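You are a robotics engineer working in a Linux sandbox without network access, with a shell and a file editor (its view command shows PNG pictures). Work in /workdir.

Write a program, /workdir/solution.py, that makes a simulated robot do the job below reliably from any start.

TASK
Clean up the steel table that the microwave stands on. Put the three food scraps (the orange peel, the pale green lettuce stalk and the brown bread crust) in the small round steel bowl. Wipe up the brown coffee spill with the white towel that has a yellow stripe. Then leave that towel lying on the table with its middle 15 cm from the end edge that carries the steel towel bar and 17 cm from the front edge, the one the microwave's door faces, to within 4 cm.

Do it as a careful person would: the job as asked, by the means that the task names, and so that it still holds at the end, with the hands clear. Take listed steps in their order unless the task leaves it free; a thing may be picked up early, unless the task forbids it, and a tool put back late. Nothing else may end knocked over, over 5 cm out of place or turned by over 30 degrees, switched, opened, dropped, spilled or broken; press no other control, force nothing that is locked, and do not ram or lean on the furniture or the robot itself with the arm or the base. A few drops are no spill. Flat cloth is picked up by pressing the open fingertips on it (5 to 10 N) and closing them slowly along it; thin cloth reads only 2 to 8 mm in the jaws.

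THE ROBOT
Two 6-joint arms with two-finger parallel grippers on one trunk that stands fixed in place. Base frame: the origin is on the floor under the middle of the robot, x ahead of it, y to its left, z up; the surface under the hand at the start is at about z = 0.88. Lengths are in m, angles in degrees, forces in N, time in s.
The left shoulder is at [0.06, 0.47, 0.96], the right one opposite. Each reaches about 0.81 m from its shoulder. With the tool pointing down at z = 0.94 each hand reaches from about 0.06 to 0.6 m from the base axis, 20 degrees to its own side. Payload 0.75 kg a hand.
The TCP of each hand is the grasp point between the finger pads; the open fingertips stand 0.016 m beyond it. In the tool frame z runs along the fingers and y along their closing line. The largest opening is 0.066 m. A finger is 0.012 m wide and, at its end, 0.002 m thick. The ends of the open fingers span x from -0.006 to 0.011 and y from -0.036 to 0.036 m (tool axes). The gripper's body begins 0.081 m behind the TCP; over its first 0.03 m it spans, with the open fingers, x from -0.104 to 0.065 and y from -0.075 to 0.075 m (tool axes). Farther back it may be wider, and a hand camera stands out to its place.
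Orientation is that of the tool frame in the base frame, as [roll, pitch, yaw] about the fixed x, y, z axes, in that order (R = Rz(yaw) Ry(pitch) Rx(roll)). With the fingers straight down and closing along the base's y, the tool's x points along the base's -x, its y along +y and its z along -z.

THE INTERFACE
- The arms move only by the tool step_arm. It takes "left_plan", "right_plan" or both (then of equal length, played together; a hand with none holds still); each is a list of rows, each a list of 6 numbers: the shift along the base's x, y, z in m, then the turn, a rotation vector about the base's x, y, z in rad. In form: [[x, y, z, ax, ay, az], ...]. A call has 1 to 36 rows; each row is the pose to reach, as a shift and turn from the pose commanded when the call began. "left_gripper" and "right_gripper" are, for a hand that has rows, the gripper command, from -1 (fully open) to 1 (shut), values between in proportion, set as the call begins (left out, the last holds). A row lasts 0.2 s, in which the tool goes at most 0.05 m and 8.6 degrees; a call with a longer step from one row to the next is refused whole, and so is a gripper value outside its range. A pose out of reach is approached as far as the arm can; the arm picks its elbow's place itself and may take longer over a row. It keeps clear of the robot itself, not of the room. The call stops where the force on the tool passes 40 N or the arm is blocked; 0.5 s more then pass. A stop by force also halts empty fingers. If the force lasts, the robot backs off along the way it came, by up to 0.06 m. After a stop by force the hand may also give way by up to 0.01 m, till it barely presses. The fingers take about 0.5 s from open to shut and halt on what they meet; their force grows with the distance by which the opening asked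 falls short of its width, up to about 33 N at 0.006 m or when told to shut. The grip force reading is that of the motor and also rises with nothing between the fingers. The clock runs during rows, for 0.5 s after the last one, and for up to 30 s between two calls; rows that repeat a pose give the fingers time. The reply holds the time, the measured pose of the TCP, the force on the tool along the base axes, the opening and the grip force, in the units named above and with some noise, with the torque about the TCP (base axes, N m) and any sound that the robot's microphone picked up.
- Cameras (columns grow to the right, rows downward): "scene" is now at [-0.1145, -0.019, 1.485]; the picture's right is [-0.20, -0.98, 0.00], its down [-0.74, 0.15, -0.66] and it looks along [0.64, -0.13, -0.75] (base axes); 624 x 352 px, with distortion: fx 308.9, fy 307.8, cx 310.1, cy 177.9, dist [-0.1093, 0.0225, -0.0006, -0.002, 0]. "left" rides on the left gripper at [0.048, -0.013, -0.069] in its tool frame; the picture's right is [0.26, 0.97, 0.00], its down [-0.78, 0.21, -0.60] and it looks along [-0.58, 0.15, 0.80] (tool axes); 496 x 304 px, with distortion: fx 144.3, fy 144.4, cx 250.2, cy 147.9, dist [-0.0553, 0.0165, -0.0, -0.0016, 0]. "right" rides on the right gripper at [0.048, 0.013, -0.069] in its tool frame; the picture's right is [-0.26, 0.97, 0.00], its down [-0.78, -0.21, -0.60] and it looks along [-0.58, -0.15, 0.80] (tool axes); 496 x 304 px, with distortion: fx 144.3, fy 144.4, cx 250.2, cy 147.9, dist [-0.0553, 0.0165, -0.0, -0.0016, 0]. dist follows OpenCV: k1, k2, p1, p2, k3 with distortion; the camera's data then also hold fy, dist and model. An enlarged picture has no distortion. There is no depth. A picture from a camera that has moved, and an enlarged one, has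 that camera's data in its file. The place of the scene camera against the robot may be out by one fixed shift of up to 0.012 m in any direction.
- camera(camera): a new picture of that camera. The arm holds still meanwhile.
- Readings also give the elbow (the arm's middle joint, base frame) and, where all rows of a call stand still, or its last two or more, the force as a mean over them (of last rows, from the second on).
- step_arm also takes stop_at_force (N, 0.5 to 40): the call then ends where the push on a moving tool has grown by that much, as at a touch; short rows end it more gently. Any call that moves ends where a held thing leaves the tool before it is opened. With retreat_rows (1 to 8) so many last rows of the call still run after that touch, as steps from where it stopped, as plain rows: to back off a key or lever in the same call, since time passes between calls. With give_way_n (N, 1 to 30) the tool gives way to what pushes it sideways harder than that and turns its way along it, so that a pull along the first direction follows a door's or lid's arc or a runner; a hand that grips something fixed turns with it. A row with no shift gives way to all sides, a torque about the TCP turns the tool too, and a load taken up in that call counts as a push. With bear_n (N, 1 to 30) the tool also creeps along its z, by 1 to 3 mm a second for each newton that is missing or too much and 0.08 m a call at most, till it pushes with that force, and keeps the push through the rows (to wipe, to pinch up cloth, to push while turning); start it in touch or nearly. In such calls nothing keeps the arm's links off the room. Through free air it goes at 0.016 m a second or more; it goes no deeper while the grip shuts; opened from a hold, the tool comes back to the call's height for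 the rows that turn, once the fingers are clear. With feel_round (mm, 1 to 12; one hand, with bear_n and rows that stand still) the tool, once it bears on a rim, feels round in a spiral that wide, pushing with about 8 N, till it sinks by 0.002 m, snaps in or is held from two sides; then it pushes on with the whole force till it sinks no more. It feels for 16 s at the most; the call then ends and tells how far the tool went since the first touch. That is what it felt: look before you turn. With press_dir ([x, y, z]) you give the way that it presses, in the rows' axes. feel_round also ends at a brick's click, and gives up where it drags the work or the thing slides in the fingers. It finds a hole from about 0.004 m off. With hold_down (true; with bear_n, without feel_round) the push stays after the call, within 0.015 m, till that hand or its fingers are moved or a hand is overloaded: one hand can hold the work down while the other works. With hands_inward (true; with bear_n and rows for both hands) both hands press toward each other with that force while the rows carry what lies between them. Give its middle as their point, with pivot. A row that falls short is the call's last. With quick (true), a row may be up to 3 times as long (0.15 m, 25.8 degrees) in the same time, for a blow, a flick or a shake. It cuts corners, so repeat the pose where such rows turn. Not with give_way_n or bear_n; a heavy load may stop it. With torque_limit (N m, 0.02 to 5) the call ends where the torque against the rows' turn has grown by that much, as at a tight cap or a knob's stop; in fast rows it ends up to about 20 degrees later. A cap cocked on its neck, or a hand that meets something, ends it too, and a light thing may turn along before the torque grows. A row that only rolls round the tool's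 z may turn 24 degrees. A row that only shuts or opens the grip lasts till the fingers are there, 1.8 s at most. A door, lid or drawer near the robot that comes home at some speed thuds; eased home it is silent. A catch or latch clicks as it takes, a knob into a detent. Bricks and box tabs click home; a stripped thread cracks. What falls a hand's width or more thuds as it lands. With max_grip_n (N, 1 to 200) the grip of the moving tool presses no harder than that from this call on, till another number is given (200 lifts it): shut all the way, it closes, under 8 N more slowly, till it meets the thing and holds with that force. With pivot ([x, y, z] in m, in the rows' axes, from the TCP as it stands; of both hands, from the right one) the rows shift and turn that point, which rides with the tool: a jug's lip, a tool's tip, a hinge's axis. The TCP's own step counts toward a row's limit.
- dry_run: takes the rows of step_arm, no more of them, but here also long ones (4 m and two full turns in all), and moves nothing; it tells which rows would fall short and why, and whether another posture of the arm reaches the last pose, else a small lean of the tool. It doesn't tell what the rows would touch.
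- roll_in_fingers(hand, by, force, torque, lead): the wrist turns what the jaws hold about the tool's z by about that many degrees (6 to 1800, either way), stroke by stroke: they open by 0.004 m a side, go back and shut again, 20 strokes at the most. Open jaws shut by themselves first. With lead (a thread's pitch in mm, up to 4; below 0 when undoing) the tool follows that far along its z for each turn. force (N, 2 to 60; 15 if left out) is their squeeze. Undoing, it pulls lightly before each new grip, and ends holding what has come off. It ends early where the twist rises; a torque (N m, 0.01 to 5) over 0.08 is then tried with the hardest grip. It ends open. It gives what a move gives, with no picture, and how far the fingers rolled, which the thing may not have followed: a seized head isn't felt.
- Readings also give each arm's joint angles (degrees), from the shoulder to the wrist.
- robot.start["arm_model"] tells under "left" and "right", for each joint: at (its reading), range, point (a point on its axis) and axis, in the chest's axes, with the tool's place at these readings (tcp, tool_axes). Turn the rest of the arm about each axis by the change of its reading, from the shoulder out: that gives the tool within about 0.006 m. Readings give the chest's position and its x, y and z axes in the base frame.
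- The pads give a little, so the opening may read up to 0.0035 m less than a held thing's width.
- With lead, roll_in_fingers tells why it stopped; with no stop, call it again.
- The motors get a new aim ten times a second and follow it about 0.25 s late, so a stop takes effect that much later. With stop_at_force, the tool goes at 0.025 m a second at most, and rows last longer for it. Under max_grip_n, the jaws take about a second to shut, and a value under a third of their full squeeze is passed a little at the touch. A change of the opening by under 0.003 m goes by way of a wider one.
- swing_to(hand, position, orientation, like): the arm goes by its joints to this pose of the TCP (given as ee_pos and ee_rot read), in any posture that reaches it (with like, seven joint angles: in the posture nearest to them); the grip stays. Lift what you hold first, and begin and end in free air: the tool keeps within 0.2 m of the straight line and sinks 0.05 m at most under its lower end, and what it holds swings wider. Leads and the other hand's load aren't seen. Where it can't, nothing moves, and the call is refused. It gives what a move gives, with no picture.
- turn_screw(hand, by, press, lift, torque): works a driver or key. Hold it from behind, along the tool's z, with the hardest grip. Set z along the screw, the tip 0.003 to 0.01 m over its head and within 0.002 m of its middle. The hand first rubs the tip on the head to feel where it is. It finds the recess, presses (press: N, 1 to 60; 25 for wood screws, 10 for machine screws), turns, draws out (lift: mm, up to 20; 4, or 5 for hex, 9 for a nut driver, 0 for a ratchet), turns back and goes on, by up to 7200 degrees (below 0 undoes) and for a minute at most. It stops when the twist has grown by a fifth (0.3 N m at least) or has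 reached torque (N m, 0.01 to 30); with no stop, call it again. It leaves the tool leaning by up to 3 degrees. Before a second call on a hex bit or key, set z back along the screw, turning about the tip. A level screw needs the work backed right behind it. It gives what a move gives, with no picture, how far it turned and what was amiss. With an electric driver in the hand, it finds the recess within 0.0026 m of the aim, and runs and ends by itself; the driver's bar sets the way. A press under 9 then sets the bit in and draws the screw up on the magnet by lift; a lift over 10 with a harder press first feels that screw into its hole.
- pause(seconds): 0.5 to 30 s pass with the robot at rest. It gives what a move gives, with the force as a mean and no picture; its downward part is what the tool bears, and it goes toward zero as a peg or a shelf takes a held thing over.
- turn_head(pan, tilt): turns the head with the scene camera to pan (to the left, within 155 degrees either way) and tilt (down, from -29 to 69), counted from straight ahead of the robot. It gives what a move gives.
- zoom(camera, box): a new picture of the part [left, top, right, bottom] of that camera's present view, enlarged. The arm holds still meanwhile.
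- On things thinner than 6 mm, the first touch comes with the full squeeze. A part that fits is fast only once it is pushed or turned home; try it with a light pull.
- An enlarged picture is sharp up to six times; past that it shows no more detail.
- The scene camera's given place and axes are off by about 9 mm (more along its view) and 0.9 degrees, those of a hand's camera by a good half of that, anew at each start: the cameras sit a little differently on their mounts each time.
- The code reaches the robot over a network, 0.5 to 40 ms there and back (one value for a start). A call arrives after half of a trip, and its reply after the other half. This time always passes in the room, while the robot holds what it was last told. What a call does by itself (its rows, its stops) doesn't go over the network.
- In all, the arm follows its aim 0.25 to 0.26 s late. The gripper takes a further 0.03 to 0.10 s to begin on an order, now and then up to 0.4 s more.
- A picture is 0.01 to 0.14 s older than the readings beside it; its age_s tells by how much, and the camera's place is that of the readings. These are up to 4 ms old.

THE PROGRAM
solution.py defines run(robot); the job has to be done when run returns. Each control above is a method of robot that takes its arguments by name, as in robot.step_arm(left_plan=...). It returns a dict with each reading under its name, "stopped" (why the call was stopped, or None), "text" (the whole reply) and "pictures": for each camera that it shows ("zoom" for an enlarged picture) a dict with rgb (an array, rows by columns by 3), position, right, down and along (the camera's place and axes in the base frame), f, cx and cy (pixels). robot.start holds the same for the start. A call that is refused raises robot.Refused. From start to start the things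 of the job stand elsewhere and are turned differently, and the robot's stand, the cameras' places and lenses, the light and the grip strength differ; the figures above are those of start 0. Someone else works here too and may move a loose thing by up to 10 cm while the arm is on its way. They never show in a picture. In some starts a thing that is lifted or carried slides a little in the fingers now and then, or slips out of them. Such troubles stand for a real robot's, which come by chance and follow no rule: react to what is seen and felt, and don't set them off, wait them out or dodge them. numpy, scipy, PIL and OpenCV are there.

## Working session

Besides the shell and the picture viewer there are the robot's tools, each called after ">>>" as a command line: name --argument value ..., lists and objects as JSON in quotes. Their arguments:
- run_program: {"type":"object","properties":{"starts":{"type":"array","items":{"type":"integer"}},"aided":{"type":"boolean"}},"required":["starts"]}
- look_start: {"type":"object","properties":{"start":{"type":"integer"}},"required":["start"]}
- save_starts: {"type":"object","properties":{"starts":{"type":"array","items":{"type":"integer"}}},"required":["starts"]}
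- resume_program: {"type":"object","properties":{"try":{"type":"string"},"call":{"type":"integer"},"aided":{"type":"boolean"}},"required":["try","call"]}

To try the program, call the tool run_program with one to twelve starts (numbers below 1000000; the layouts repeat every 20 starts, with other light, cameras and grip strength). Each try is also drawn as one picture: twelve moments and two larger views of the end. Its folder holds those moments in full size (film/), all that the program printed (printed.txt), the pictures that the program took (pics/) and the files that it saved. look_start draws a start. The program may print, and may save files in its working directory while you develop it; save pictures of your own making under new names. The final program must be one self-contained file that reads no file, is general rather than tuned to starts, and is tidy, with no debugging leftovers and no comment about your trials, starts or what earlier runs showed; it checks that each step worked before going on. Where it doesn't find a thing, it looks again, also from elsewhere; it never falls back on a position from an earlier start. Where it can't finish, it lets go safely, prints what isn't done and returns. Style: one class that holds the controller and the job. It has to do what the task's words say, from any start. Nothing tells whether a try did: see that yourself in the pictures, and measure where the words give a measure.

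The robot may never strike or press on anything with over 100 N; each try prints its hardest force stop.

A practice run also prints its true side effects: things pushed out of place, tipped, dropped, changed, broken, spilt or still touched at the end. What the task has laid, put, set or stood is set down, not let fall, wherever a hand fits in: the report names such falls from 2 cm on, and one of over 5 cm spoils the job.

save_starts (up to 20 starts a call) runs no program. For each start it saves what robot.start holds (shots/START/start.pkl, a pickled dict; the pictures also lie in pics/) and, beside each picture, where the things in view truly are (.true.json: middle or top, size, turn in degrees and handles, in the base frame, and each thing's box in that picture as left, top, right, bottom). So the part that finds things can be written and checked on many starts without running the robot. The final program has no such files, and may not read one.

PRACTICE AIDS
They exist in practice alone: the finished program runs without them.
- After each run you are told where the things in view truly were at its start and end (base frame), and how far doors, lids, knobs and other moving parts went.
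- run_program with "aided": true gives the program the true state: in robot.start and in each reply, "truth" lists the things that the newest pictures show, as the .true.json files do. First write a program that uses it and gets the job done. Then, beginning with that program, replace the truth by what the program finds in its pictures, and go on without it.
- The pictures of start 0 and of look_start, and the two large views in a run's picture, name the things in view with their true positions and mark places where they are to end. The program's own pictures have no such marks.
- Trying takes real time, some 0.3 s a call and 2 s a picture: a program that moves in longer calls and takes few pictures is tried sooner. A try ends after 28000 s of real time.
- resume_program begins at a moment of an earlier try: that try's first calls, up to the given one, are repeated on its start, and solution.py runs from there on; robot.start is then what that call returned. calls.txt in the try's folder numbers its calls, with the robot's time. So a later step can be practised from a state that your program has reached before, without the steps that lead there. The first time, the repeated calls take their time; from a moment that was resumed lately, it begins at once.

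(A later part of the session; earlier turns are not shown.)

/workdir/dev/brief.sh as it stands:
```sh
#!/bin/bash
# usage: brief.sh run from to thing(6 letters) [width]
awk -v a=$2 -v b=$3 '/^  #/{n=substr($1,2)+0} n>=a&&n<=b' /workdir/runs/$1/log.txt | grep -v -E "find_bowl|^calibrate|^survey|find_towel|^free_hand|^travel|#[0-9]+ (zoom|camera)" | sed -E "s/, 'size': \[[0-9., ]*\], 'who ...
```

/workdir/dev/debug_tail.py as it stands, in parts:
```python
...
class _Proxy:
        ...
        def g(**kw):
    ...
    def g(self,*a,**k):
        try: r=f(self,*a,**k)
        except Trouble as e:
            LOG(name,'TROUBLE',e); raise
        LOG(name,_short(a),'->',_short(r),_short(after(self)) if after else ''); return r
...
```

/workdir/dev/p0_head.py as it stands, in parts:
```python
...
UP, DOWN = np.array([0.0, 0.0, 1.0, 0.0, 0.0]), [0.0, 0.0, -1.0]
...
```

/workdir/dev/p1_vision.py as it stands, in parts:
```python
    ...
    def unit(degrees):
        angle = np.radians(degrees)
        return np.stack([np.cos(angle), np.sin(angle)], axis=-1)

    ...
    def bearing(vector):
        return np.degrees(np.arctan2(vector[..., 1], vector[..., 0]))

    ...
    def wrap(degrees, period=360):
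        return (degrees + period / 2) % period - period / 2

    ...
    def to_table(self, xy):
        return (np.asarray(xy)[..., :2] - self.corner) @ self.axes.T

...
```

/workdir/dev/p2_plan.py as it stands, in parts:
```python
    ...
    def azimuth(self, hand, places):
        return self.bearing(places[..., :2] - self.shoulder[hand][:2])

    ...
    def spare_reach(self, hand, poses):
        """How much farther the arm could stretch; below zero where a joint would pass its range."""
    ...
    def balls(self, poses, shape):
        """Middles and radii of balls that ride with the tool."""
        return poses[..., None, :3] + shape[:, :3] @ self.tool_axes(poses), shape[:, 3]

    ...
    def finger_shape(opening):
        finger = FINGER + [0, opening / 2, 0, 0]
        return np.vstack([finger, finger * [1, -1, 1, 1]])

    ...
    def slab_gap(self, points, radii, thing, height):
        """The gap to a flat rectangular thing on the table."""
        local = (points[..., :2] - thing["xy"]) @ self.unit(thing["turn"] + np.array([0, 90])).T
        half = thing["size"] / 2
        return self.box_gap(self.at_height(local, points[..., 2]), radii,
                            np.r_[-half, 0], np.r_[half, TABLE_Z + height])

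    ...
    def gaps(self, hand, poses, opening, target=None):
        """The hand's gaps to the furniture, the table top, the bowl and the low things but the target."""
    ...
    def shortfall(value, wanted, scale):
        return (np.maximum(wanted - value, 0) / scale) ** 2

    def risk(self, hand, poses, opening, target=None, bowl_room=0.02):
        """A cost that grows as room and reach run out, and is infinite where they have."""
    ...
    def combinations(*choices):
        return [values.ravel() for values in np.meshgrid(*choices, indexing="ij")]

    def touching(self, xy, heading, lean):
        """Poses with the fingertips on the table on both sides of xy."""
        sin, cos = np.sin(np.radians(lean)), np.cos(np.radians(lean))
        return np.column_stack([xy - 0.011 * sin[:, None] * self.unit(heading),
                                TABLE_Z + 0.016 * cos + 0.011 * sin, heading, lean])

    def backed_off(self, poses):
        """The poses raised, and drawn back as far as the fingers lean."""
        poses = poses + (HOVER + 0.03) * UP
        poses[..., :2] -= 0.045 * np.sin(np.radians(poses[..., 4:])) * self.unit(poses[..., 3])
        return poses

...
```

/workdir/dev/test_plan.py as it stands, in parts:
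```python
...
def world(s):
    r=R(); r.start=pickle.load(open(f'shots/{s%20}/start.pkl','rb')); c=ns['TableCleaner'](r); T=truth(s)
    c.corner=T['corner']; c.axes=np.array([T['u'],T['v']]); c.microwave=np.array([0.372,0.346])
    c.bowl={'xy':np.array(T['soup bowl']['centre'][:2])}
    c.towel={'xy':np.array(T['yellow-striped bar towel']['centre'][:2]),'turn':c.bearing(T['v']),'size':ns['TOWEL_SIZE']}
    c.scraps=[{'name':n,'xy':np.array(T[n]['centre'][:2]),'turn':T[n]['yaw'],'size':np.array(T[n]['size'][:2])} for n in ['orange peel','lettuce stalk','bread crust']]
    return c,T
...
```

```bash
cd /workdir; dev/brief.sh 021_start128 48 70 'bread ' 200; cat runs/021_start128/printed.txt
```

```text
  #48 t68.2 r n3 d[0. 0. 0.] {'bear_n': 3} [0.3182, -0.021, 0.907] [-178.1, 10.9, -114.2] F [0.0, 2.4, 7.5] w 0.0331 5.0   (x1)
sink ['right', [0.3171, -0.0191, 0.904, 60.2977, 10.0]] -> 0.0032 
  #49 t69.5 r n3 d[0. 0. 0.] {'right_gripper': -0.37} [0.318, -0.0213, 0.9056] [-178.1, 10.7, -114.2] F [0.6, 2.2, 5.6] w 0.0452 0.1  
  #50 t71.5 r n7 d[  2.   3. 105.]  [0.3219, -0.0186, 0.9854] [-178.1, 10.4, -114.4] F [-1.0, 0.2, -7.8] w 0.0452 0.0  
put_in_bowl ['right'] [[0.0127, 0.0216, 0.8964]]
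  #51 t79.1 r n35 d[-181. -690.  162.]  [0.1421, -0.709, 1.1684] [-176.6, 1.9, 114.4] F [4.2, -10.1, 11.0] w 0.0452 0.1  
         bread  [0.482, -0.102, 0.889], -34.0
choose_scrap [] -> [{[0.4823, -0.1013], 145.0408}, 'right', True] 
  #55 t83.4 r n2 d[0. 0. 0.] {'right_gripper': -1.0} [0.1409, -0.7089, 1.1683] [-176.7, 2.0, 113.9] F [1.1, -4.6, 0.1] w 0.0661 0.0  
  #56 t91.0 r n33 d[ 325.  583. -201.]  [0.4609, -0.1256, 0.9684] [-175.4, 34.4, -118.1] F [-11.5, -9.6, -1.2] w 0.0661 0.0  
         bread  [0.482, -0.102, 0.889], -34.0
check_scrap ['right', {[0.4824, -0.0974], 145.2506}] [0.0111, 0.0075]
  #59 t93.1 r n5 d[ 17.  24. -34.]  [0.4782, -0.1059, 0.9329] [-176.1, 35.5, -118.6] F [-11.8, -9.5, 0.8] w 0.0661 0.0  
         bread  [0.486, -0.043, 0.889], -38.0
         bread  [0.487, -0.026, 0.889], -38.0
check_scrap ['right', {[0.4824, -0.0974], 145.2506}] [0.0111, 0.0075]
  #67 t101.4 r n3 d[0. 0. 0.] {'bear_n': 3} [0.4773, -0.1013, 0.8984] [-175.7, 36.2, -118.3] F [3.3, 2.0, 6.2] w 0.0661 0.1   (x6)
sink ['right', [0.4787, -0.1027, 0.8994, 55.2506, 36.0]] -> 0.0002 
  #68 t107.1 r n7 d[0. 0. 0.] {'max_grip_n': 5, 'right_gripper': 1.0} [0.4765, -0.1011, 0.8963] [-175.8, 36.4, -118.1] F [1.4, 0.3, 6.2] w 0.0 0.1  
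pick_up TROUBLE the fingers closed on nothing
  #69 t109.1 r n5 d[0. 0. 0.] {'right_gripper': -1.0} [0.4775, -0.102, 0.8965] [-175.8, 36.4, -118.3] F [0.9, 0.1, 6.5] w 0.0657 0.2  
  #70 t110.4 r n4 d[ 6.  4. 52.]  [0.4817, -0.0985, 0.9247] [-175.3, 36.6, -117.8] F [-1.1, -0.1, -8.5] w 0.0657 0.0  
Looking again, because the fingers closed on nothing.
Looking again, because a scrap is no longer where it was.
Looking again, because a scrap is no longer where it was.
Done: putting the scraps in the bowl.
Done: wiping up the spill.
Done: laying the towel in its place.
real 747 sim 422.2 calls 249
```

```bash
cd /workdir; cat runs/021_start138/printed.txt; dev/brief.sh 021_start138 135 170 'bread ' 230; grep -E "^survey|^locate" runs/021_start138/log.txt | cut -c1-700 | head -8; ls runs/021_start138 | head -50 | tr '\n' ' '; cat dev/test_plan.py
```

```text
Looking again, because the scrap slipped out of the fingers.
Looking again, because a scrap is no longer where it was.
Looking again, because a scrap is no longer where it was.
Looking again, because a scrap is no longer where it was.
Looking again, because what the left hand held slipped out.
Not done: putting the scraps in the bowl, because no hand can get a scrap to the bowl.
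Done: wiping up the spill.
Done: laying the towel in its place.
real 706 sim 410.4 calls 231
         bread  [0.539, 0.063, 0.889], 55.0
choose_scrap [] -> [{[0.5162, 0.0617], 145.8768}, 'left', True] 
  #137 t238.1 l n2 d[0. 0. 0.] {'left_gripper': -1.0} [0.151, 0.7184, 1.1671] [178.9, 2.6, -107.8] F [5.3, 9.7, 9.3] w 0.066 0.0  
  #138 t245.9 l n35 d[ 322. -668. -192.]  [0.4663, 0.0534, 0.9694] [-176.8, 50.5, 171.6] F [-9.6, 13.2, 0.5] w 0.066 0.0  
         bread  [0.539, 0.063, 0.889], 55.0
check_scrap TROUBLE a scrap is no longer where it was
pick_up TROUBLE a scrap is no longer where it was
  #141 t253.6 l n34 d[-322.  669.  194.]  [0.149, 0.7216, 1.1681] [178.7, 2.9, -108.3] F [4.0, 10.9, 11.4] w 0.066 0.0  
         bread  [0.539, 0.063, 0.889], 55.0
choose_scrap [] -> [{[0.5162, 0.0617], 145.8768}, 'left', True] 
  #145 t255.8 l n2 d[0. 0. 0.] {'left_gripper': -1.0} [0.1478, 0.7214, 1.1681] [178.7, 2.9, -107.9] F [4.2, 10.8, 10.4] w 0.066 0.1  
  #146 t263.6 l n35 d[ 325. -671. -193.]  [0.4714, 0.0516, 0.972] [-176.8, 50.4, 171.8] F [-9.3, 15.4, -0.4] w 0.066 0.0  
         bread  [0.539, 0.063, 0.889], 55.0
check_scrap ['left', {[0.5331, 0.0572], 147.6785}] [0.011, -0.009]
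  #149 t265.9 l n6 d[ 49.  -7. -32.]  [0.5181, 0.0407, 0.9385] [-175.1, 50.4, 173.9] F [-11.7, 16.3, 1.5] w 0.066 0.0  
         bread  [0.539, 0.063, 0.889], 55.0
check_scrap ['left', {[0.5331, 0.0572], 147.6785}] [0.011, -0.009]
  #155 t271.6 l n3 d[0. 0. 0.] {'bear_n': 3} [0.5203, 0.0438, 0.9004] [-174.8, 51.4, 174.1] F [-0.2, -4.5, 8.8] w 0.066 0.0   (x4)
sink ['left', [0.5207, 0.0609, 0.8989, -7.3215, 48.0]] -> -0.0019 
  #156 t275.2 l n7 d[0. 0. 0.] {'max_grip_n': 5, 'left_gripper': 1.0} [0.5208, 0.0442, 0.9003] [-174.9, 51.5, 174.0] F [-0.7, 0.1, 7.2] w 0.0457 3.0  
  #157 t276.8 l n3 d[ 6. -6. 53.]  [0.5243, 0.0395, 0.9186] [-174.7, 51.4, 174.2] F [1.0, -2.8, -7.5] w 0.0435 6.3  
  #158 t278.9 l n6 d[-43.  17.  37.]  [0.4865, 0.054, 0.9642] [-176.4, 49.5, 173.3] F [-5.3, 7.3, -0.2] w 0.0345 0.1 STOP stopped in row 6 (left hand): the held thing left the tool; the commanded p 
pick_up TROUBLE what the left hand held slipped out
  #159 t286.5 l n35 d[-339.  663.  201.]  [0.1516, 0.7184, 1.1725] [179.2, 2.4, -107.9] F [4.9, 10.9, 12.1] w 0.0 13.8  
         bread  [0.5, 0.065, 0.889], 77.0
choose_scrap TROUBLE no hand can get a scrap to the bowl
         bread  [0.5, 0.065, 0.889], 77.0
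plan_pinch ['arr(18, 2)'] -> ['right', [0.3451, -0.2975, 0.9034, -1.3798, 16.0]] 
  #167 t288.7 r n2 d[0. 0. 0.] {'max_grip_n': 200, 'right_gripper': -1.0} [0.1344, -0.7081, 1.1673] [-173.1, 2.2, 112.7] F [1.0, -0.2, 0.9] w 0.066 0.1  
  #168 t294.5 r n26 d[ 168.  354. -174.]  [0.301, -0.3533, 0.9947] [-173.6, 15.6, -176.6] F [8.1, 4.4, 5.5] w 0.066 0.1  
         bread  [0.5, 0.065, 0.889], 77.0
check_towel ['right'] 
locate_table [] -> None [[0.2222, -0.3931], [1.0, 0.0044], [0.3594, 0.3366]]
survey ['fn'] -> [{'xy': [0.3919, -0.1708], 'turn': 136.2362, 'size': [0.0608, 0.0244], 'whole': True}, {'xy': [0.3094, -0.1832], 'turn': 24.0445, 'size': [0.0496, 0.0349], 'whole': True}, {'xy': [0.5221, 0.0662], 'turn': 145.8768, 'size': [0.0401, 0.0393], 'whole': False}] [{'xy': [0.3863, 0.092]}, {'xy': [0.3372, -0.2885], 'turn': 178.6282, 'size': [0.18, 0.152]}, [{'xy': [0.3919, -0.1708], 'turn': 136.2362, 'size': [0.0608, 0.0244], 'whole': True}, {'xy': [0.3094, -0.1832], 'turn': 24.0445, 'size': [0.0496, 0.0349], 'whole': True}, {'xy': [0.5221, 0.0662], 'turn': 145.8768, 'size': [0.0401, 0.0393], 'whole': False}]]
survey ['fn'] -> [{'xy': [0.4041, -0.1689], 'turn': 136.8471, 'size': [0.0606, 0.0243], 'whole': True}, {'xy': [0.3216, -0.1814], 'turn': 24.1761, 'size': [0.0495, 0.0346], 'whole': True}, {'xy': [0.5343, 0.068], 'turn': 145.8772, 'size': [0.0401, 0.0392], 'whole': False}] [{'xy': [0.3986, 0.0938]}, {'xy': [0.3494, -0.2868], 'turn': 178.6067, 'size': [0.18, 0.152]}, [{'xy': [0.4041, -0.1689], 'turn': 136.8471, 'size': [0.0606, 0.0243], 'whole': True}, {'xy': [0.3216, -0.1814], 'turn': 24.1761, 'size': [0.0495, 0.0346], 'whole': True}, {'xy': [0.5343, 0.068], 'turn': 145.8772, 'size': [0.0401, 0.0392], 'whole': False}]]
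survey ['fn'] -> [{'xy': [0.3218, -0.1816], 'turn': 24.0366, 'size': [0.0495, 0.0346], 'whole': True}, {'xy': [0.5345, 0.0678], 'turn': 145.8768, 'size': [0.0401, 0.0392], 'whole': False}] [{'xy': [0.4048, 0.0856]}, {'xy': [0.3496, -0.2869], 'turn': 178.6227, 'size': [0.18, 0.152]}, [{'xy': [0.3218, -0.1816], 'turn': 24.0366, 'size': [0.0495, 0.0346], 'whole': True}, {'xy': [0.5345, 0.0678], 'turn': 145.8768, 'size': [0.0401, 0.0392], 'whole': False}]]
survey ['fn'] -> [{'xy': [0.3218, -0.1816], 'turn': 24.0366, 'size': [0.0495, 0.0346], 'whole': True}, {'xy': [0.5345, 0.0678], 'turn': 145.8772, 'size': [0.0401, 0.0392], 'whole': False}] [{'xy': [0.4048, 0.0856]}, {'xy': [0.3496, -0.2869], 'turn': 178.6151, 'size': [0.18, 0.152]}, [{'xy': [0.3218, -0.1816], 'turn': 24.0366, 'size': [0.0495, 0.0346], 'whole': True}, {'xy': [0.5345, 0.0678], 'turn': 145.8772, 'size': [0.0401, 0.0392], 'whole': False}]]
survey ['fn'] -> [{'xy': [0.5164, 0.062], 'turn': 145.8768, 'size': [0.0401, 0.0385], 'whole': False}] [{'xy': [0.3865, 0.0776]}, {'xy': [0.3313, -0.293], 'turn': 178.6201, 'size': [0.18, 0.152]}, [{'xy': [0.5164, 0.062], 'turn': 145.8768, 'size': [0.0401, 0.0385], 'whole': False}]]
survey ['fn'] -> [{'xy': [0.5162, 0.0617], 'turn': 145.8768, 'size': [0.0401, 0.0392], 'whole': False}] [{'xy': [0.3865, 0.0776]}, {'xy': [0.3313, -0.293], 'turn': 178.6137, 'size': [0.18, 0.152]}, [{'xy': [0.5162, 0.0617], 'turn': 145.8768, 'size': [0.0401, 0.0392], 'whole': False}]]
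survey ['fn'] -> [{'xy': [0.5162, 0.0617], 'turn': 145.8768, 'size': [0.0401, 0.0392], 'whole': False}] [{'xy': [0.3865, 0.0776]}, {'xy': [0.3313, -0.293], 'turn': 178.6269, 'size': [0.18, 0.152]}, [{'xy': [0.5162, 0.0617], 'turn': 145.8768, 'size': [0.0401, 0.0392], 'whole': False}]]
c004_scene.json c004_scene.png c006_scene.json c006_scene.png c008_scene.json c008_scene.png c009_zoom.json c009_zoom.png c010_left.json c010_left.png c011_right.json c011_right.png c012_zoom.json c012_zoom.png c013_zoom.json c013_zoom.png c014_zoom.json c014_zoom.png c017_right.json c017_right.png c018_zoom.json c018_zoom.png c020_right.json c020_right.png c021_zoom.json c021_zoom.png c023_right.json c023_right.png c024_zoom.json c024_zoom.png c036_zoom.json c036_zoom.png c037_zoom.json c037_zoom.png c038_zoom.json c038_zoom.png c042_right.json c042_right.png c043_zoom.json c043_zoom.png c045_right.json c045_right.png c046_zoom.json c046_zoom.png c055_zoom.json c055_zoom.png c057_right.json c057_right.png c075_zoom.json c075_zoom.png import sys,time; sys.path.insert(0,'dev')
from util import *; from truth import truth
ns=cleaner(); UP=ns['UP']
np.set_printoptions(precision=3,suppress=True,linewidth=200)
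class R: pass
def world(s):
    r=R(); r.start=pickle.load(open(f'shots/{s%20}/start.pkl','rb')); c=ns['TableCleaner'](r); T=truth(s)
    c.corner=T['corner']; c.axes=np.array([T['u'],T['v']]); c.microwave=np.array([0.372,0.346])
    c.bowl={'xy':np.array(T['soup bowl']['centre'][:2])}
    c.towel={'xy':np.array(T['yellow-striped bar towel']['centre'][:2]),'turn':c.bearing(T['v']),'size':ns['TOWEL_SIZE']}
    c.scraps=[{'name':n,'xy':np.array(T[n]['centre'][:2]),'turn':T[n]['yaw'],'size':np.array(T[n]['size'][:2])} for n in ['orange peel','lettuce stalk','bread crust']]
    return c,T
if __name__=='__main__':
  for s in range(20):
    c,T=world(s); t=time.time(); print('start',s)
    for sc in c.scraps:
        line=f"   {sc['name'][:3]}"
        for h in ('left','right'):
            cost,p,w=c.plan_grasp(h,sc)
            if p is None: line+=f' | {h[0]} --'; continue
            g=c.gaps(h,np.array([p,p+0.025*UP]),w,sc)
            dc,dp=c.plan_drop(h,c.load_shape(sc,p))
            line+=f" | {h[0]} {cost:.1f} rel{p[3]-c.azimuth(h,p):.0f} sk{c.wrap(p[3]-sc['turn'],90):.0f} L{p[4]:.0f} w{w*1e3:.0f} f{g['furniture'].min()*1e3:.0f} b{g['bowl'].min()*1e3:.0f} l{g['low'].min()*1e3:.0f} drop {dc:.1f}"+(f" L{dp[4]:.0f} z{dp[2]:.3f}" if np.isfinite(dc) else '')
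        print(line)
    rc,rp=c.plan_relay('right','left'); print('   relay',round(rc,1),rp,c.to_table(rp),'t',round(time.time()-t,1))
```

```bash
cd /workdir; python3 dev/test_plan.py 2>&1 | cut -c1-170
```

```text
start 0
   ora | l 4.8 rel-9 sk0 L32 w66 f275 b168 l47 drop 11.0 L45 z0.921 | r 0.4 rel-16 sk-0 L20 w66 f255 b195 l59 drop inf
   let | l -- | r 1.2 rel-29 sk-0 L36 w66 f73 b220 l26 drop inf
   bre | l -- | r 1.2 rel11 sk0 L36 w66 f112 b182 l32 drop inf
   relay 10.1 [  0.484  -0.096   0.898 105.     16.   ] [0.233 0.083] t 1.4
start 1
   ora | l 4.9 rel-35 sk15 L48 w66 f120 b36 l68 drop 2.1 L28 z0.915 | r 0.0 rel11 sk0 L0 w66 f149 b82 l63 drop 3.6 L28 z0.909
   let | l -- | r 0.2 rel44 sk0 L0 w66 f192 b166 l23 drop 4.0 L28 z0.915
   bre | l -- | r 1.1 rel-47 sk0 L28 w66 f36 b19 l67 drop 2.7 L28 z0.915
   relay 0.1 [ 0.331 -0.     0.897  0.     8.   ] [0.51  0.103] t 5.1
start 2
   ora | l 14.1 rel8 sk-5 L52 w66 f188 b70 l74 drop 1.5 L20 z0.915 | r 0.0 rel-10 sk-0 L0 w66 f133 b141 l54 drop 2.1 L20 z0.909
   let | l -- | r 0.5 rel4 sk-0 L24 w66 f34 b100 l47 drop 1.6 L10 z0.915
   bre | l -- | r 0.3 rel-30 sk0 L8 w66 f30 b172 l37 drop 2.0 L20 z0.909
   relay 1.0 [  0.358  -0.05    0.896 120.      0.   ] [0.46 0.13] t 5.5
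start 3
   ora | l 2.3 rel10 sk-5 L48 w66 f300 b42 l55 drop 8.9 L50 z0.921 | r 0.9 rel-85 sk0 L0 w66 f197 b29 l50 drop 4.0 L35 z0.909
   let | l -- | r 0.1 rel-27 sk-0 L4 w66 f69 b66 l34 drop 4.8 L35 z0.915
   bre | l -- | r 3.6 rel-42 sk5 L48 w66 f28 b42 l33 drop 2.8 L28 z0.915
   relay 101.8 [  0.448  -0.164   0.896 120.      0.   ] [0.26  0.055] t 3.0
start 4
   ora | l 4.3 rel-21 sk10 L48 w66 f169 b175 l73 drop 1.8 L28 z0.915 | r 0.2 rel37 sk0 L0 w66 f186 b240 l79 drop 25.0 L60 z0.927
   let | l 1.2 rel-79 sk5 L16 w66 f92 b24 l104 drop 1.7 L10 z0.909 | r 0.8 rel-9 sk0 L32 w66 f131 b67 l92 drop 20.6 L60 z0.927
   bre | l 2.1 rel2 sk0 L48 w66 f54 b116 l38 drop 1.2 L0 z0.915 | r 0.5 rel-1 sk0 L20 w66 f28 b198 l80 drop 22.7 L60 z0.927
   relay 0.3 [  0.383  -0.026   0.897 105.      8.   ] [0.434 0.105] t 5.0
start 5
   ora | l 2.9 rel64 sk-10 L44 w66 f296 b225 l28 drop 7.4 L45 z0.921 | r 0.4 rel-31 sk0 L20 w66 f260 b197 l41 drop inf
   let | l -- | r 0.3 rel-21 sk0 L16 w66 f53 b219 l57 drop inf
   bre | l -- | r 10.5 rel16 sk-20 L52 w66 f33 b111 l17 drop inf
   relay 2.5 [  0.485  -0.064   0.899 105.     32.   ] [0.257 0.11 ] t 1.5
start 6
   ora | l 0.6 rel50 sk-5 L16 w66 f209 b140 l117 drop 1.6 L20 z0.909 | r 0.7 rel-78 sk0 L0 w66 f173 b133 l94 drop 11.2 L50 z0.915
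   let | l 11.4 rel53 sk-35 L48 w66 f121 b104 l16 drop 3.0 L40 z0.915 | r 0.1 rel-17 sk-0 L8 w66 f38 b116 l89 drop 9.7 L50 z0.915
   bre | l 11.8 rel62 sk-25 L48 w66 f33 b30 l30 drop 2.0 L0 z0.921 | r 3.7 rel-7 sk-0 L48 w66 f29 b62 l18 drop 9.9 L55 z0.915
   relay 0.1 [ 0.332  0.024  0.897 30.     8.   ] [0.434 0.104] t 5.8
start 7
   ora | l 11.6 rel21 sk5 L52 w66 f180 b15 l25 drop 3.2 L40 z0.915 | r 1.2 rel15 sk-5 L36 w66 f104 b60 l21 drop 15.2 L60 z0.921
   let | l -- | r 0.1 rel-10 sk0 L12 w66 f125 b130 l11 drop 19.6 L60 z0.927
   bre | l -- | r 0.6 rel-43 sk0 L16 w66 f67 b148 l23 drop 20.3 L60 z0.927
   relay 2.1 [  0.467  -0.046   0.899 105.     32.   ] [0.257 0.085] t 1.9
start 8
   ora | l -- | r 0.1 rel-21 sk0 L0 w66 f56 b91 l44 drop 1.8 L10 z0.909
   let | l -- | r 8.9 rel-43 sk-0 L36 w43 f257 b118 l1 drop 1.6 L20 z0.915
   bre | l 9.2 rel10 sk-10 L44 w66 f25 b13 l88 drop 1.6 L10 z0.915 | r 1.2 rel15 sk0 L36 w66 f33 b51 l39 drop 1.3 L10 z0.915
   relay 1.3 [ 0.308  0.072  0.898 90.    16.   ] [0.582 0.08 ] t 5.5
start 9
   ora | l -- | r 0.1 rel-31 sk0 L0 w66 f155 b148 l26 drop 2.7 L28 z0.909
   let | l -- | r 0.3 rel-48 sk0 L0 w66 f106 b139 l15 drop 2.7 L20 z0.909
   bre | l -- | r 0.8 rel43 sk0 L20 w66 f28 b122 l46 drop 2.2 L28 z0.909
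   relay 0.4 [ 0.306 -0.     0.897  0.     8.   ] [0.51  0.078] t 4.4
start 10
   ora | l 5.1 rel25 sk0 L36 w66 f242 b204 l17 drop 4.3 L45 z0.909 | r 0.4 rel20 sk5 L16 w66 f192 b198 l10 drop inf
   let | l 5.1 rel68 sk-20 L48 w66 f307 b244 l13 drop 4.3 L45 z0.909 | r 0.3 rel-20 sk-0 L16 w58 f268 b206 l9 drop inf
   bre | l -- | r 3.5 rel-1 sk-5 L44 w66 f24 b252 l53 drop inf
   relay 4.6 [ 0.501  0.022  0.899 90.    48.   ] [0.329 0.061] t 2.3
start 11
   ora | l 0.4 rel-60 sk0 L0 w66 f221 b46 l61 drop 1.8 L10 z0.909 | r --
   let | l 0.5 rel-62 sk0 L0 w66 f51 b94 l24 drop 1.4 L10 z0.909 | r --
   bre | l 7.2 rel-19 sk5 L48 w66 f21 b10 l68 drop 2.5 L10 z0.909 | r --
   relay inf [0.283 0.25  0.896 0.    0.   ] [0.06  0.055] t 4.2
start 12
   ora | l 10.4 rel-25 sk5 L52 w66 f194 b80 l16 drop 1.8 L28 z0.915 | r 0.4 rel-54 sk0 L0 w66 f192 b148 l34 drop 4.0 L35 z0.909
   let | l 21.3 rel10 sk-30 L52 w66 f190 b75 l4 drop 3.0 L28 z0.921 | r 0.5 rel-61 sk0 L0 w66 f147 b128 l24 drop 5.0 L35 z0.915
   bre | l -- | r 1.4 rel10 sk0 L40 w66 f33 b91 l43 drop 2.5 L28 z0.915
   relay 0.4 [ 0.356 -0.     0.897  0.     8.   ] [0.46  0.078] t 5.3
start 13
   ora | l 2.3 rel-11 sk5 L48 w66 f201 b114 l60 drop 1.6 L20 z0.915 | r 0.3 rel50 sk0 L0 w66 f204 b159 l75 drop 6.8 L50 z0.915
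   let | l 4.0 rel11 sk-15 L48 w66 f109 b28 l18 drop 2.3 L28 z0.915 | r 0.7 rel-66 sk5 L8 w66 f57 b82 l32 drop 6.2 L50 z0.915
   bre | l 3.1 rel-6 sk-5 L24 w66 f89 b13 l47 drop 1.7 L20 z0.909 | r 0.3 rel-14 sk0 L12 w66 f66 b45 l15 drop 6.4 L50 z0.909
   relay 0.4 [ 0.358 -0.001  0.897 75.     8.   ] [0.459 0.08 ] t 5.6
start 14
   ora | l 2.2 rel-29 sk5 L44 w66 f166 b130 l18 drop 1.7 L20 z0.915 | r 0.1 rel26 sk0 L0 w66 f192 b174 l26 drop 7.9 L45 z0.915
   let | l 5.7 rel27 sk-15 L52 w66 f155 b142 l18 drop 2.3 L20 z0.921 | r 0.5 rel-63 sk0 L0 w66 f99 b204 l31 drop 7.1 L45 z0.915
   bre | l 4.8 rel77 sk-10 L36 w66 f44 b26 l132 drop 1.5 L0 z0.915 | r 1.7 rel-11 sk0 L44 w66 f43 b33 l120 drop 6.0 L50 z0.909
   relay 0.1 [ 0.333 -0.025  0.896 90.     0.   ] [0.385 0.105] t 5.6
start 15
   ora | l 7.3 rel-31 sk20 L44 w66 f252 b14 l63 drop 7.2 L50 z0.909 | r 0.2 rel32 sk0 L12 w66 f194 b74 l56 drop 9.0 L45 z0.921
   let | l -- | r 0.7 rel12 sk0 L28 w66 f54 b82 l59 drop 7.8 L45 z0.921
   bre | l -- | r 1.5 rel46 sk0 L36 w66 f52 b260 l122 drop 7.9 L45 z0.921
   relay 22.1 [ 0.512 -0.023  0.899 -0.    40.   ] [0.355 0.05 ] t 1.9
start 16
   ora | l 7.5 rel-30 sk0 L44 w66 f45 b16 l68 drop 1.0 L20 z0.915 | r 0.2 rel-44 sk0 L0 w66 f30 b78 l47 drop 2.7 L28 z0.909
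   let | l -- | r 0.1 rel35 sk0 L0 w66 f118 b152 l63 drop 2.5 L20 z0.909
   bre | l 0.3 rel8 sk0 L16 w66 f32 b30 l131 drop 1.5 L10 z0.909 | r 2.0 rel1 sk0 L36 w66 f32 b18 l85 drop 1.7 L20 z0.915
   relay 1.1 [  0.308  -0.1     0.896 120.      0.   ] [0.41 0.08] t 6.0
start 17
   ora | l 8.6 rel-33 sk0 L52 w66 f234 b58 l62 drop 11.5 L45 z0.921 | r 1.0 rel-34 sk0 L32 w66 f220 b145 l29 drop inf
   let | l -- | r 0.1 rel-4 sk-0 L12 w66 f148 b172 l26 drop inf
   bre | l -- | r 12.9 rel3 sk-20 L52 w66 f18 b154 l50 drop inf
   relay 22.9 [  0.461  -0.074   0.899 -30.     24.   ] [0.234 0.051] t 1.1
start 18
   ora | l 6.5 rel2 sk-0 L48 w66 f194 b99 l9 drop 1.4 L10 z0.915 | r 5.6 rel-113 sk0 L0 w66 f189 b165 l9 drop 4.6 L28 z0.915
   let | l 6.1 rel9 sk-10 L52 w58 f137 b64 l9 drop 2.4 L40 z0.915 | r 0.9 rel-83 sk0 L0 w66 f111 b142 l11 drop 5.0 L35 z0.915
   bre | l 30.9 rel26 sk20 L48 w66 f8 b2 l179 drop 1.6 L10 z0.921 | r --
   relay 0.1 [ 0.332  0.024  0.897 45.     8.   ] [0.434 0.104] t 5.4
start 19
   ora | l 0.7 rel75 sk0 L0 w66 f126 b73 l38 drop 1.8 L10 z0.909 | r 0.7 rel-47 sk5 L20 w66 f172 b92 l36 drop 14.3 L55 z0.921
   let | l 0.2 rel-28 sk0 L8 w66 f93 b77 l24 drop 1.6 L20 z0.909 | r 0.4 rel37 sk0 L16 w66 f95 b110 l30 drop 17.7 L60 z0.927
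   bre | l 0.3 rel-27 sk0 L8 w66 f36 b30 l24 drop 1.8 L10 z0.909 | r 2.3 rel-40 sk0 L44 w66 f88 b39 l9 drop 12.9 L55 z0.921
   relay 0.5 [  0.308  -0.075   0.896 120.      0.   ] [0.335 0.08 ] t 6.3
```

```bash
cd /workdir; cat dev/util.py | head -40; python3 - <<'E'
import sys; sys.path.insert(0,'dev')
from util import *
import cv2,glob
fs=['c134_zoom','c135_zoom','c136_zoom','c147_left','c148_zoom','c150_left','c151_zoom','c161_zoom']
ims=[]
for f in fs:
    p=f'runs/021_start138/{f}.png'
    im=cv2.imread(p)
    if im is None: print('no',f); continue
    ims.append(cv2.resize(im,(496,304)))
while len(ims)%3: ims.append(ims[0]*0)
import numpy as np
cv2.imwrite('/tmp/v.png',np.vstack([np.hstack(ims[i:i+3]) for i in range(0,len(ims),3)]))
E
```

```text
import json,numpy as np,cv2,pickle,glob,os
from PIL import Image
def load(path):
    d=json.load(open(path.replace('.png','.json')))
    pic={k:(np.array(v) if isinstance(v,list) else v) for k,v in d.items()}
    pic['rgb']=np.array(Image.open(path).convert('RGB'))
    return pic
def cleaner(parts=None):
    src=''.join(open(p).read() for p in sorted(glob.glob('/workdir/dev/p[0-9]_*.py')))
    ns={}; exec(compile(src,'joined','exec'),ns); return ns
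def tile(ims,cols,out):
    h=max(i.shape[0] for i in ims); w=max(i.shape[1] for i in ims)
    rows=(len(ims)+cols-1)//cols
    big=np.zeros((rows*h,cols*w,3),np.uint8)
    for k,i in enumerate(ims): big[k//cols*h:k//cols*h+i.shape[0],k%cols*w:k%cols*w+i.shape[1]]=i
    Image.fromarray(big).save(out)
def rep(c,T,scraps):
    out=[]
    for x in scraps:
        n=min(['orange peel','lettuce stalk','bread crust'],key=lambda n:np.linalg.norm(x['xy']-T[n]['centre'][:2]))
        e=(x['xy']-T[n]['centre'][:2])*1e3
        out.append(f"{n[:3] if np.linalg.norm(e)<45 else 'FALSE'} e({e[0]:.0f},{e[1]:.0f}) a{c.wrap(x['turn']-T[n]['yaw'],90):.0f} s{x['size'][0]*1e3:.0f}x{x['size'][1]*1e3:.0f} h{x.get('hue',0):.2f} p{x.get('pallor',0):.2f} f{x.get('filled',0):.2f}{'' if x['whole'] else ' cut'}")
    return ' | '.join(out)
```

View /tmp/v.png

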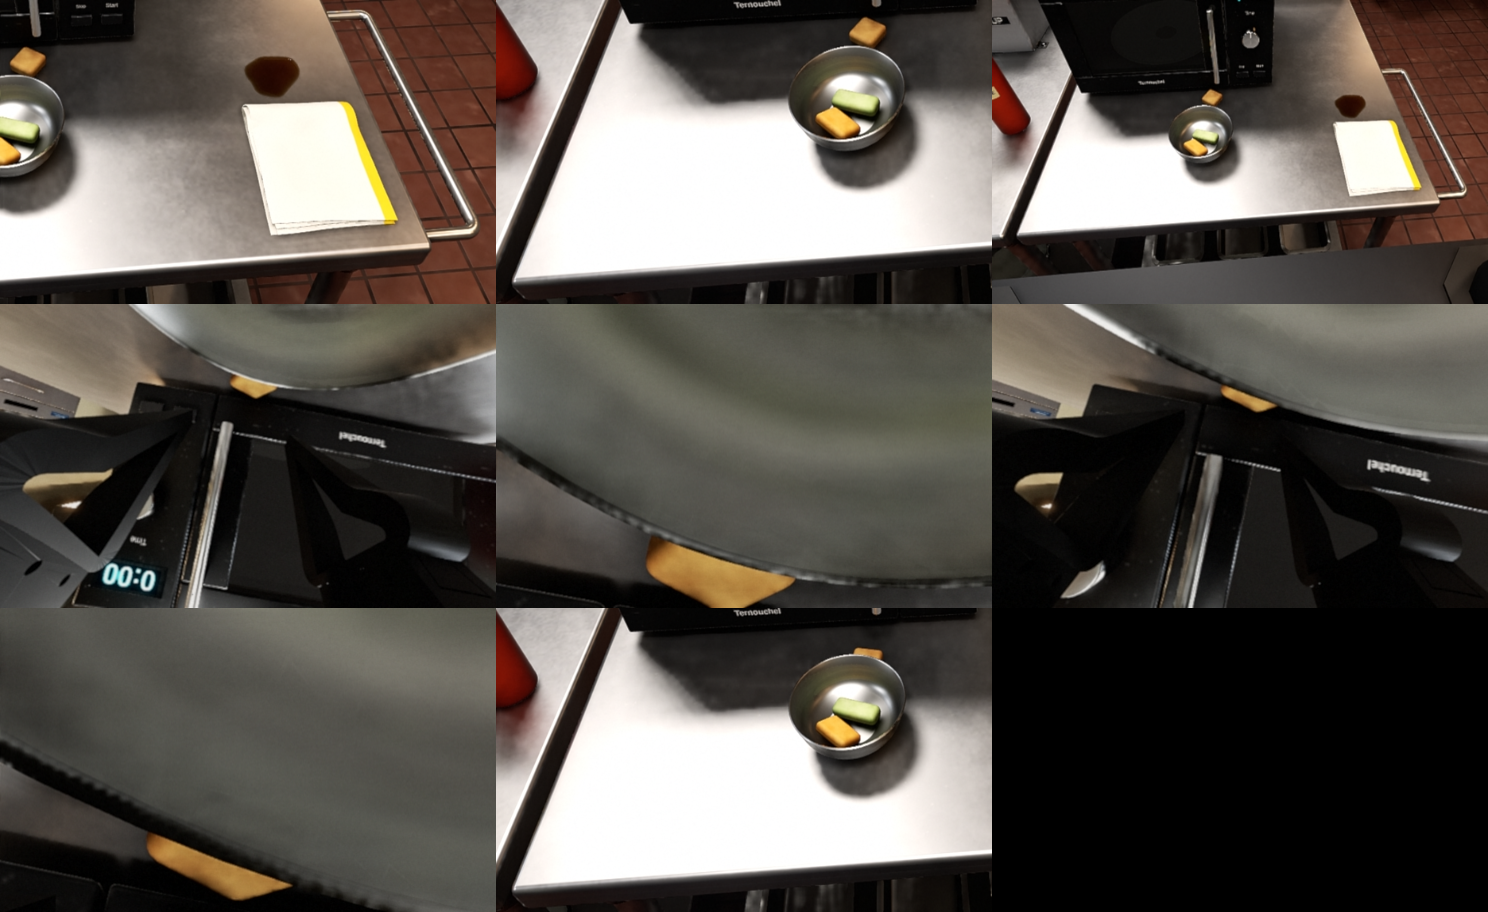

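```bash
cd /workdir; cat > dev/t6.py <<'E'
import sys; sys.path.insert(0,'dev')
from test_plan import *
def plan(c,hand,scrap,slide,leans=np.arange(0,61,4)):
    side, skew, lean, short = c.combinations([0, 90, 180, 270], np.arange(-40, 41, 5), leans, [-0.008, 0, 0.005, 0.01, 0.015])
    heading = scrap["turn"] + side + skew
    length = np.where(side % 180 == 0, *scrap["size"])
    poses = c.touching(scrap["xy"] - short[:, None] * c.unit(scrap["turn"] + side), heading, lean)
    cost = ((skew / 14) ** 2 + (lean / 35) ** 2 + (short / length * 6) ** 2 + (c.wrap(heading - c.azimuth(hand, poses)) / 90) ** 2)
    usable = (c.spare_reach(hand, poses) > 0) & (short < 0.3 * length)
    poses, cost = poses[usable], cost[usable]
    best=(np.inf,None,None)
    for opening in (0.066, 0.058, 0.05, 0.043) if len(poses) else ():
        slack = c.slab_gap(*c.balls(poses, c.finger_shape(opening)), scrap, 0.016)
        land=poses.copy(); land[:,:2]-=slide*c.unit(poses[:,3])
        stages = np.array([poses,(poses+land)/2,land, land + 0.035 * UP, c.backed_off(land)])
        total = (cost + c.shortfall(slack, 0.014, 0.003) + np.where(slack > 0.004, 0, np.inf) + c.risk(hand, stages, opening, scrap).max(axis=0))
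        if total.min() < best[0]:
            i=total.argmin(); g=c.gaps(hand,stages[:,i],opening,scrap)
            best = (total.min(), f"h{c.wrap(poses[i,3]):.0f} sk{c.wrap(poses[i,3]-scrap['turn'],90):.0f} L{poses[i,4]:.0f} w{opening*1e3:.0f} f{g['furniture'].min()*1e3:.0f} b{g['bowl'].min()*1e3:.0f} t{g['table'].min()*1e3:.0f} sp{c.spare_reach(hand,poses[i])*1e3:.0f} sl{slack[i]*1e3:.0f}")
    return best
for s,ov in [(18,None),(18,((0.5,0.065),77)),(17,None),(11,None),(5,None),(3,None),(6,None),(10,None)]:
    c,T=world(s); sc=c.scraps[2]
    if ov: sc['xy']=np.array(ov[0]); sc['turn']=ov[1]; c.bowl['xy']=np.array([0.405,0.086])
    print(s,'uv',c.to_table(sc['xy']),'bowl',c.to_table(c.bowl['xy']),sc['turn']-c.bearing(c.axes[1]))
    for h in ('left','right'):
        print('   ',h[0],' | '.join(f"{sl}: {b[0]:.1f} {b[1]}" for sl in (0,0.025,0.045) for b in [plan(c,h,sc,sl)]))
E
python3 dev/t6.py
```

```text
18 uv [0.473 0.311] bowl [0.5   0.172] 55.0
    l 0: 30.9 h-15 sk20 L48 w66 f8 b2 t17 sp115 sl9 | 0.025: inf None | 0.045: inf None
    r 0: inf None | 0.025: 28.6 h65 sk10 L56 w66 f0 b11 t3 sp58 sl12 | 0.045: 28.6 h65 sk10 L56 w66 f3 b11 t3 sp58 sl12
18 uv [0.475 0.272] bowl [0.496 0.177] 77.0
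    l 0: 31.3 h-43 sk-30 L40 w66 f23 b1 t30 sp139 sl6 | 0.025: inf None | 0.045: inf None
    r 0: 34.0 h17 sk30 L48 w66 f24 b1 t17 sp32 sl6 | 0.025: 35.2 h77 sk0 L56 w50 f8 b1 t3 sp66 sl5 | 0.045: 33.3 h82 sk5 L52 w58 f2 b0 t10 sp49 sl8
17 uv [0.365 0.287] bowl [0.53  0.093] 4.0
    l 0: inf None | 0.025: inf None | 0.045: inf None
    r 0: 12.9 h29 sk-20 L52 w66 f18 b154 t10 sp34 sl9 | 0.025: 12.9 h29 sk-20 L52 w66 f18 b157 t10 sp34 sl9 | 0.045: 13.8 h34 sk-15 L52 w66 f15 b162 t10 sp36 sl11
11 uv [0.378 0.298] bowl [0.41  0.117] -102.0
    l 0: 7.2 h-7 sk5 L48 w66 f21 b13 t17 sp256 sl12 | 0.025: 11.7 h68 sk-10 L48 w66 f11 b51 t17 sp186 sl11 | 0.045: 11.5 h63 sk-15 L48 w66 f14 b42 t17 sp199 sl10
    r 0: inf None | 0.025: inf None | 0.045: inf None
5 uv [0.388 0.227] bowl [0.551 0.121] 25.0
    l 0: inf None | 0.025: inf None | 0.045: inf None
    r 0: 10.5 h50 sk-20 L52 w66 f31 b110 t10 sp31 sl9 | 0.025: 12.0 h50 sk-20 L48 w66 f34 b115 t17 sp21 sl9 | 0.045: 12.3 h50 sk-20 L48 w66 f34 b115 t17 sp21 sl9
3 uv [0.356 0.304] bowl [0.418 0.073] 106.0
    l 0: inf None | 0.025: inf None | 0.045: inf None
    r 0: 3.6 h-24 sk5 L48 w66 f28 b42 t17 sp46 sl12 | 0.025: 3.6 h-24 sk5 L48 w66 f28 b26 t17 sp46 sl12 | 0.045: 4.0 h-24 sk5 L48 w66 f23 b18 t17 sp43 sl12
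6 uv [0.451 0.275] bowl [0.59  0.168] 132.0
    l 0: 11.8 h17 sk-25 L48 w66 f33 b30 t17 sp38 sl8 | 0.025: 11.1 h17 sk-25 L48 w66 f33 b30 t17 sp38 sl8 | 0.045: 11.1 h17 sk-25 L48 w66 f33 b30 t17 sp38 sl8
    r 0: 3.7 h42 sk0 L48 w66 f23 b62 t17 sp81 sl13 | 0.025: 2.7 h42 sk0 L48 w66 f29 b62 t17 sp81 sl13 | 0.045: 2.7 h42 sk0 L48 w66 f25 b60 t17 sp76 sl13
10 uv [0.306 0.316] bowl [0.566 0.077] -15.0
    l 0: inf None | 0.025: inf None | 0.045: inf None
    r 0: 3.5 h25 sk-5 L44 w66 f24 b252 t24 sp74 sl12 | 0.025: 3.5 h25 sk-5 L44 w66 f24 b255 t24 sp74 sl12 | 0.045: 3.5 h25 sk-5 L44 w66 f24 b255 t24 sp74 sl12
```

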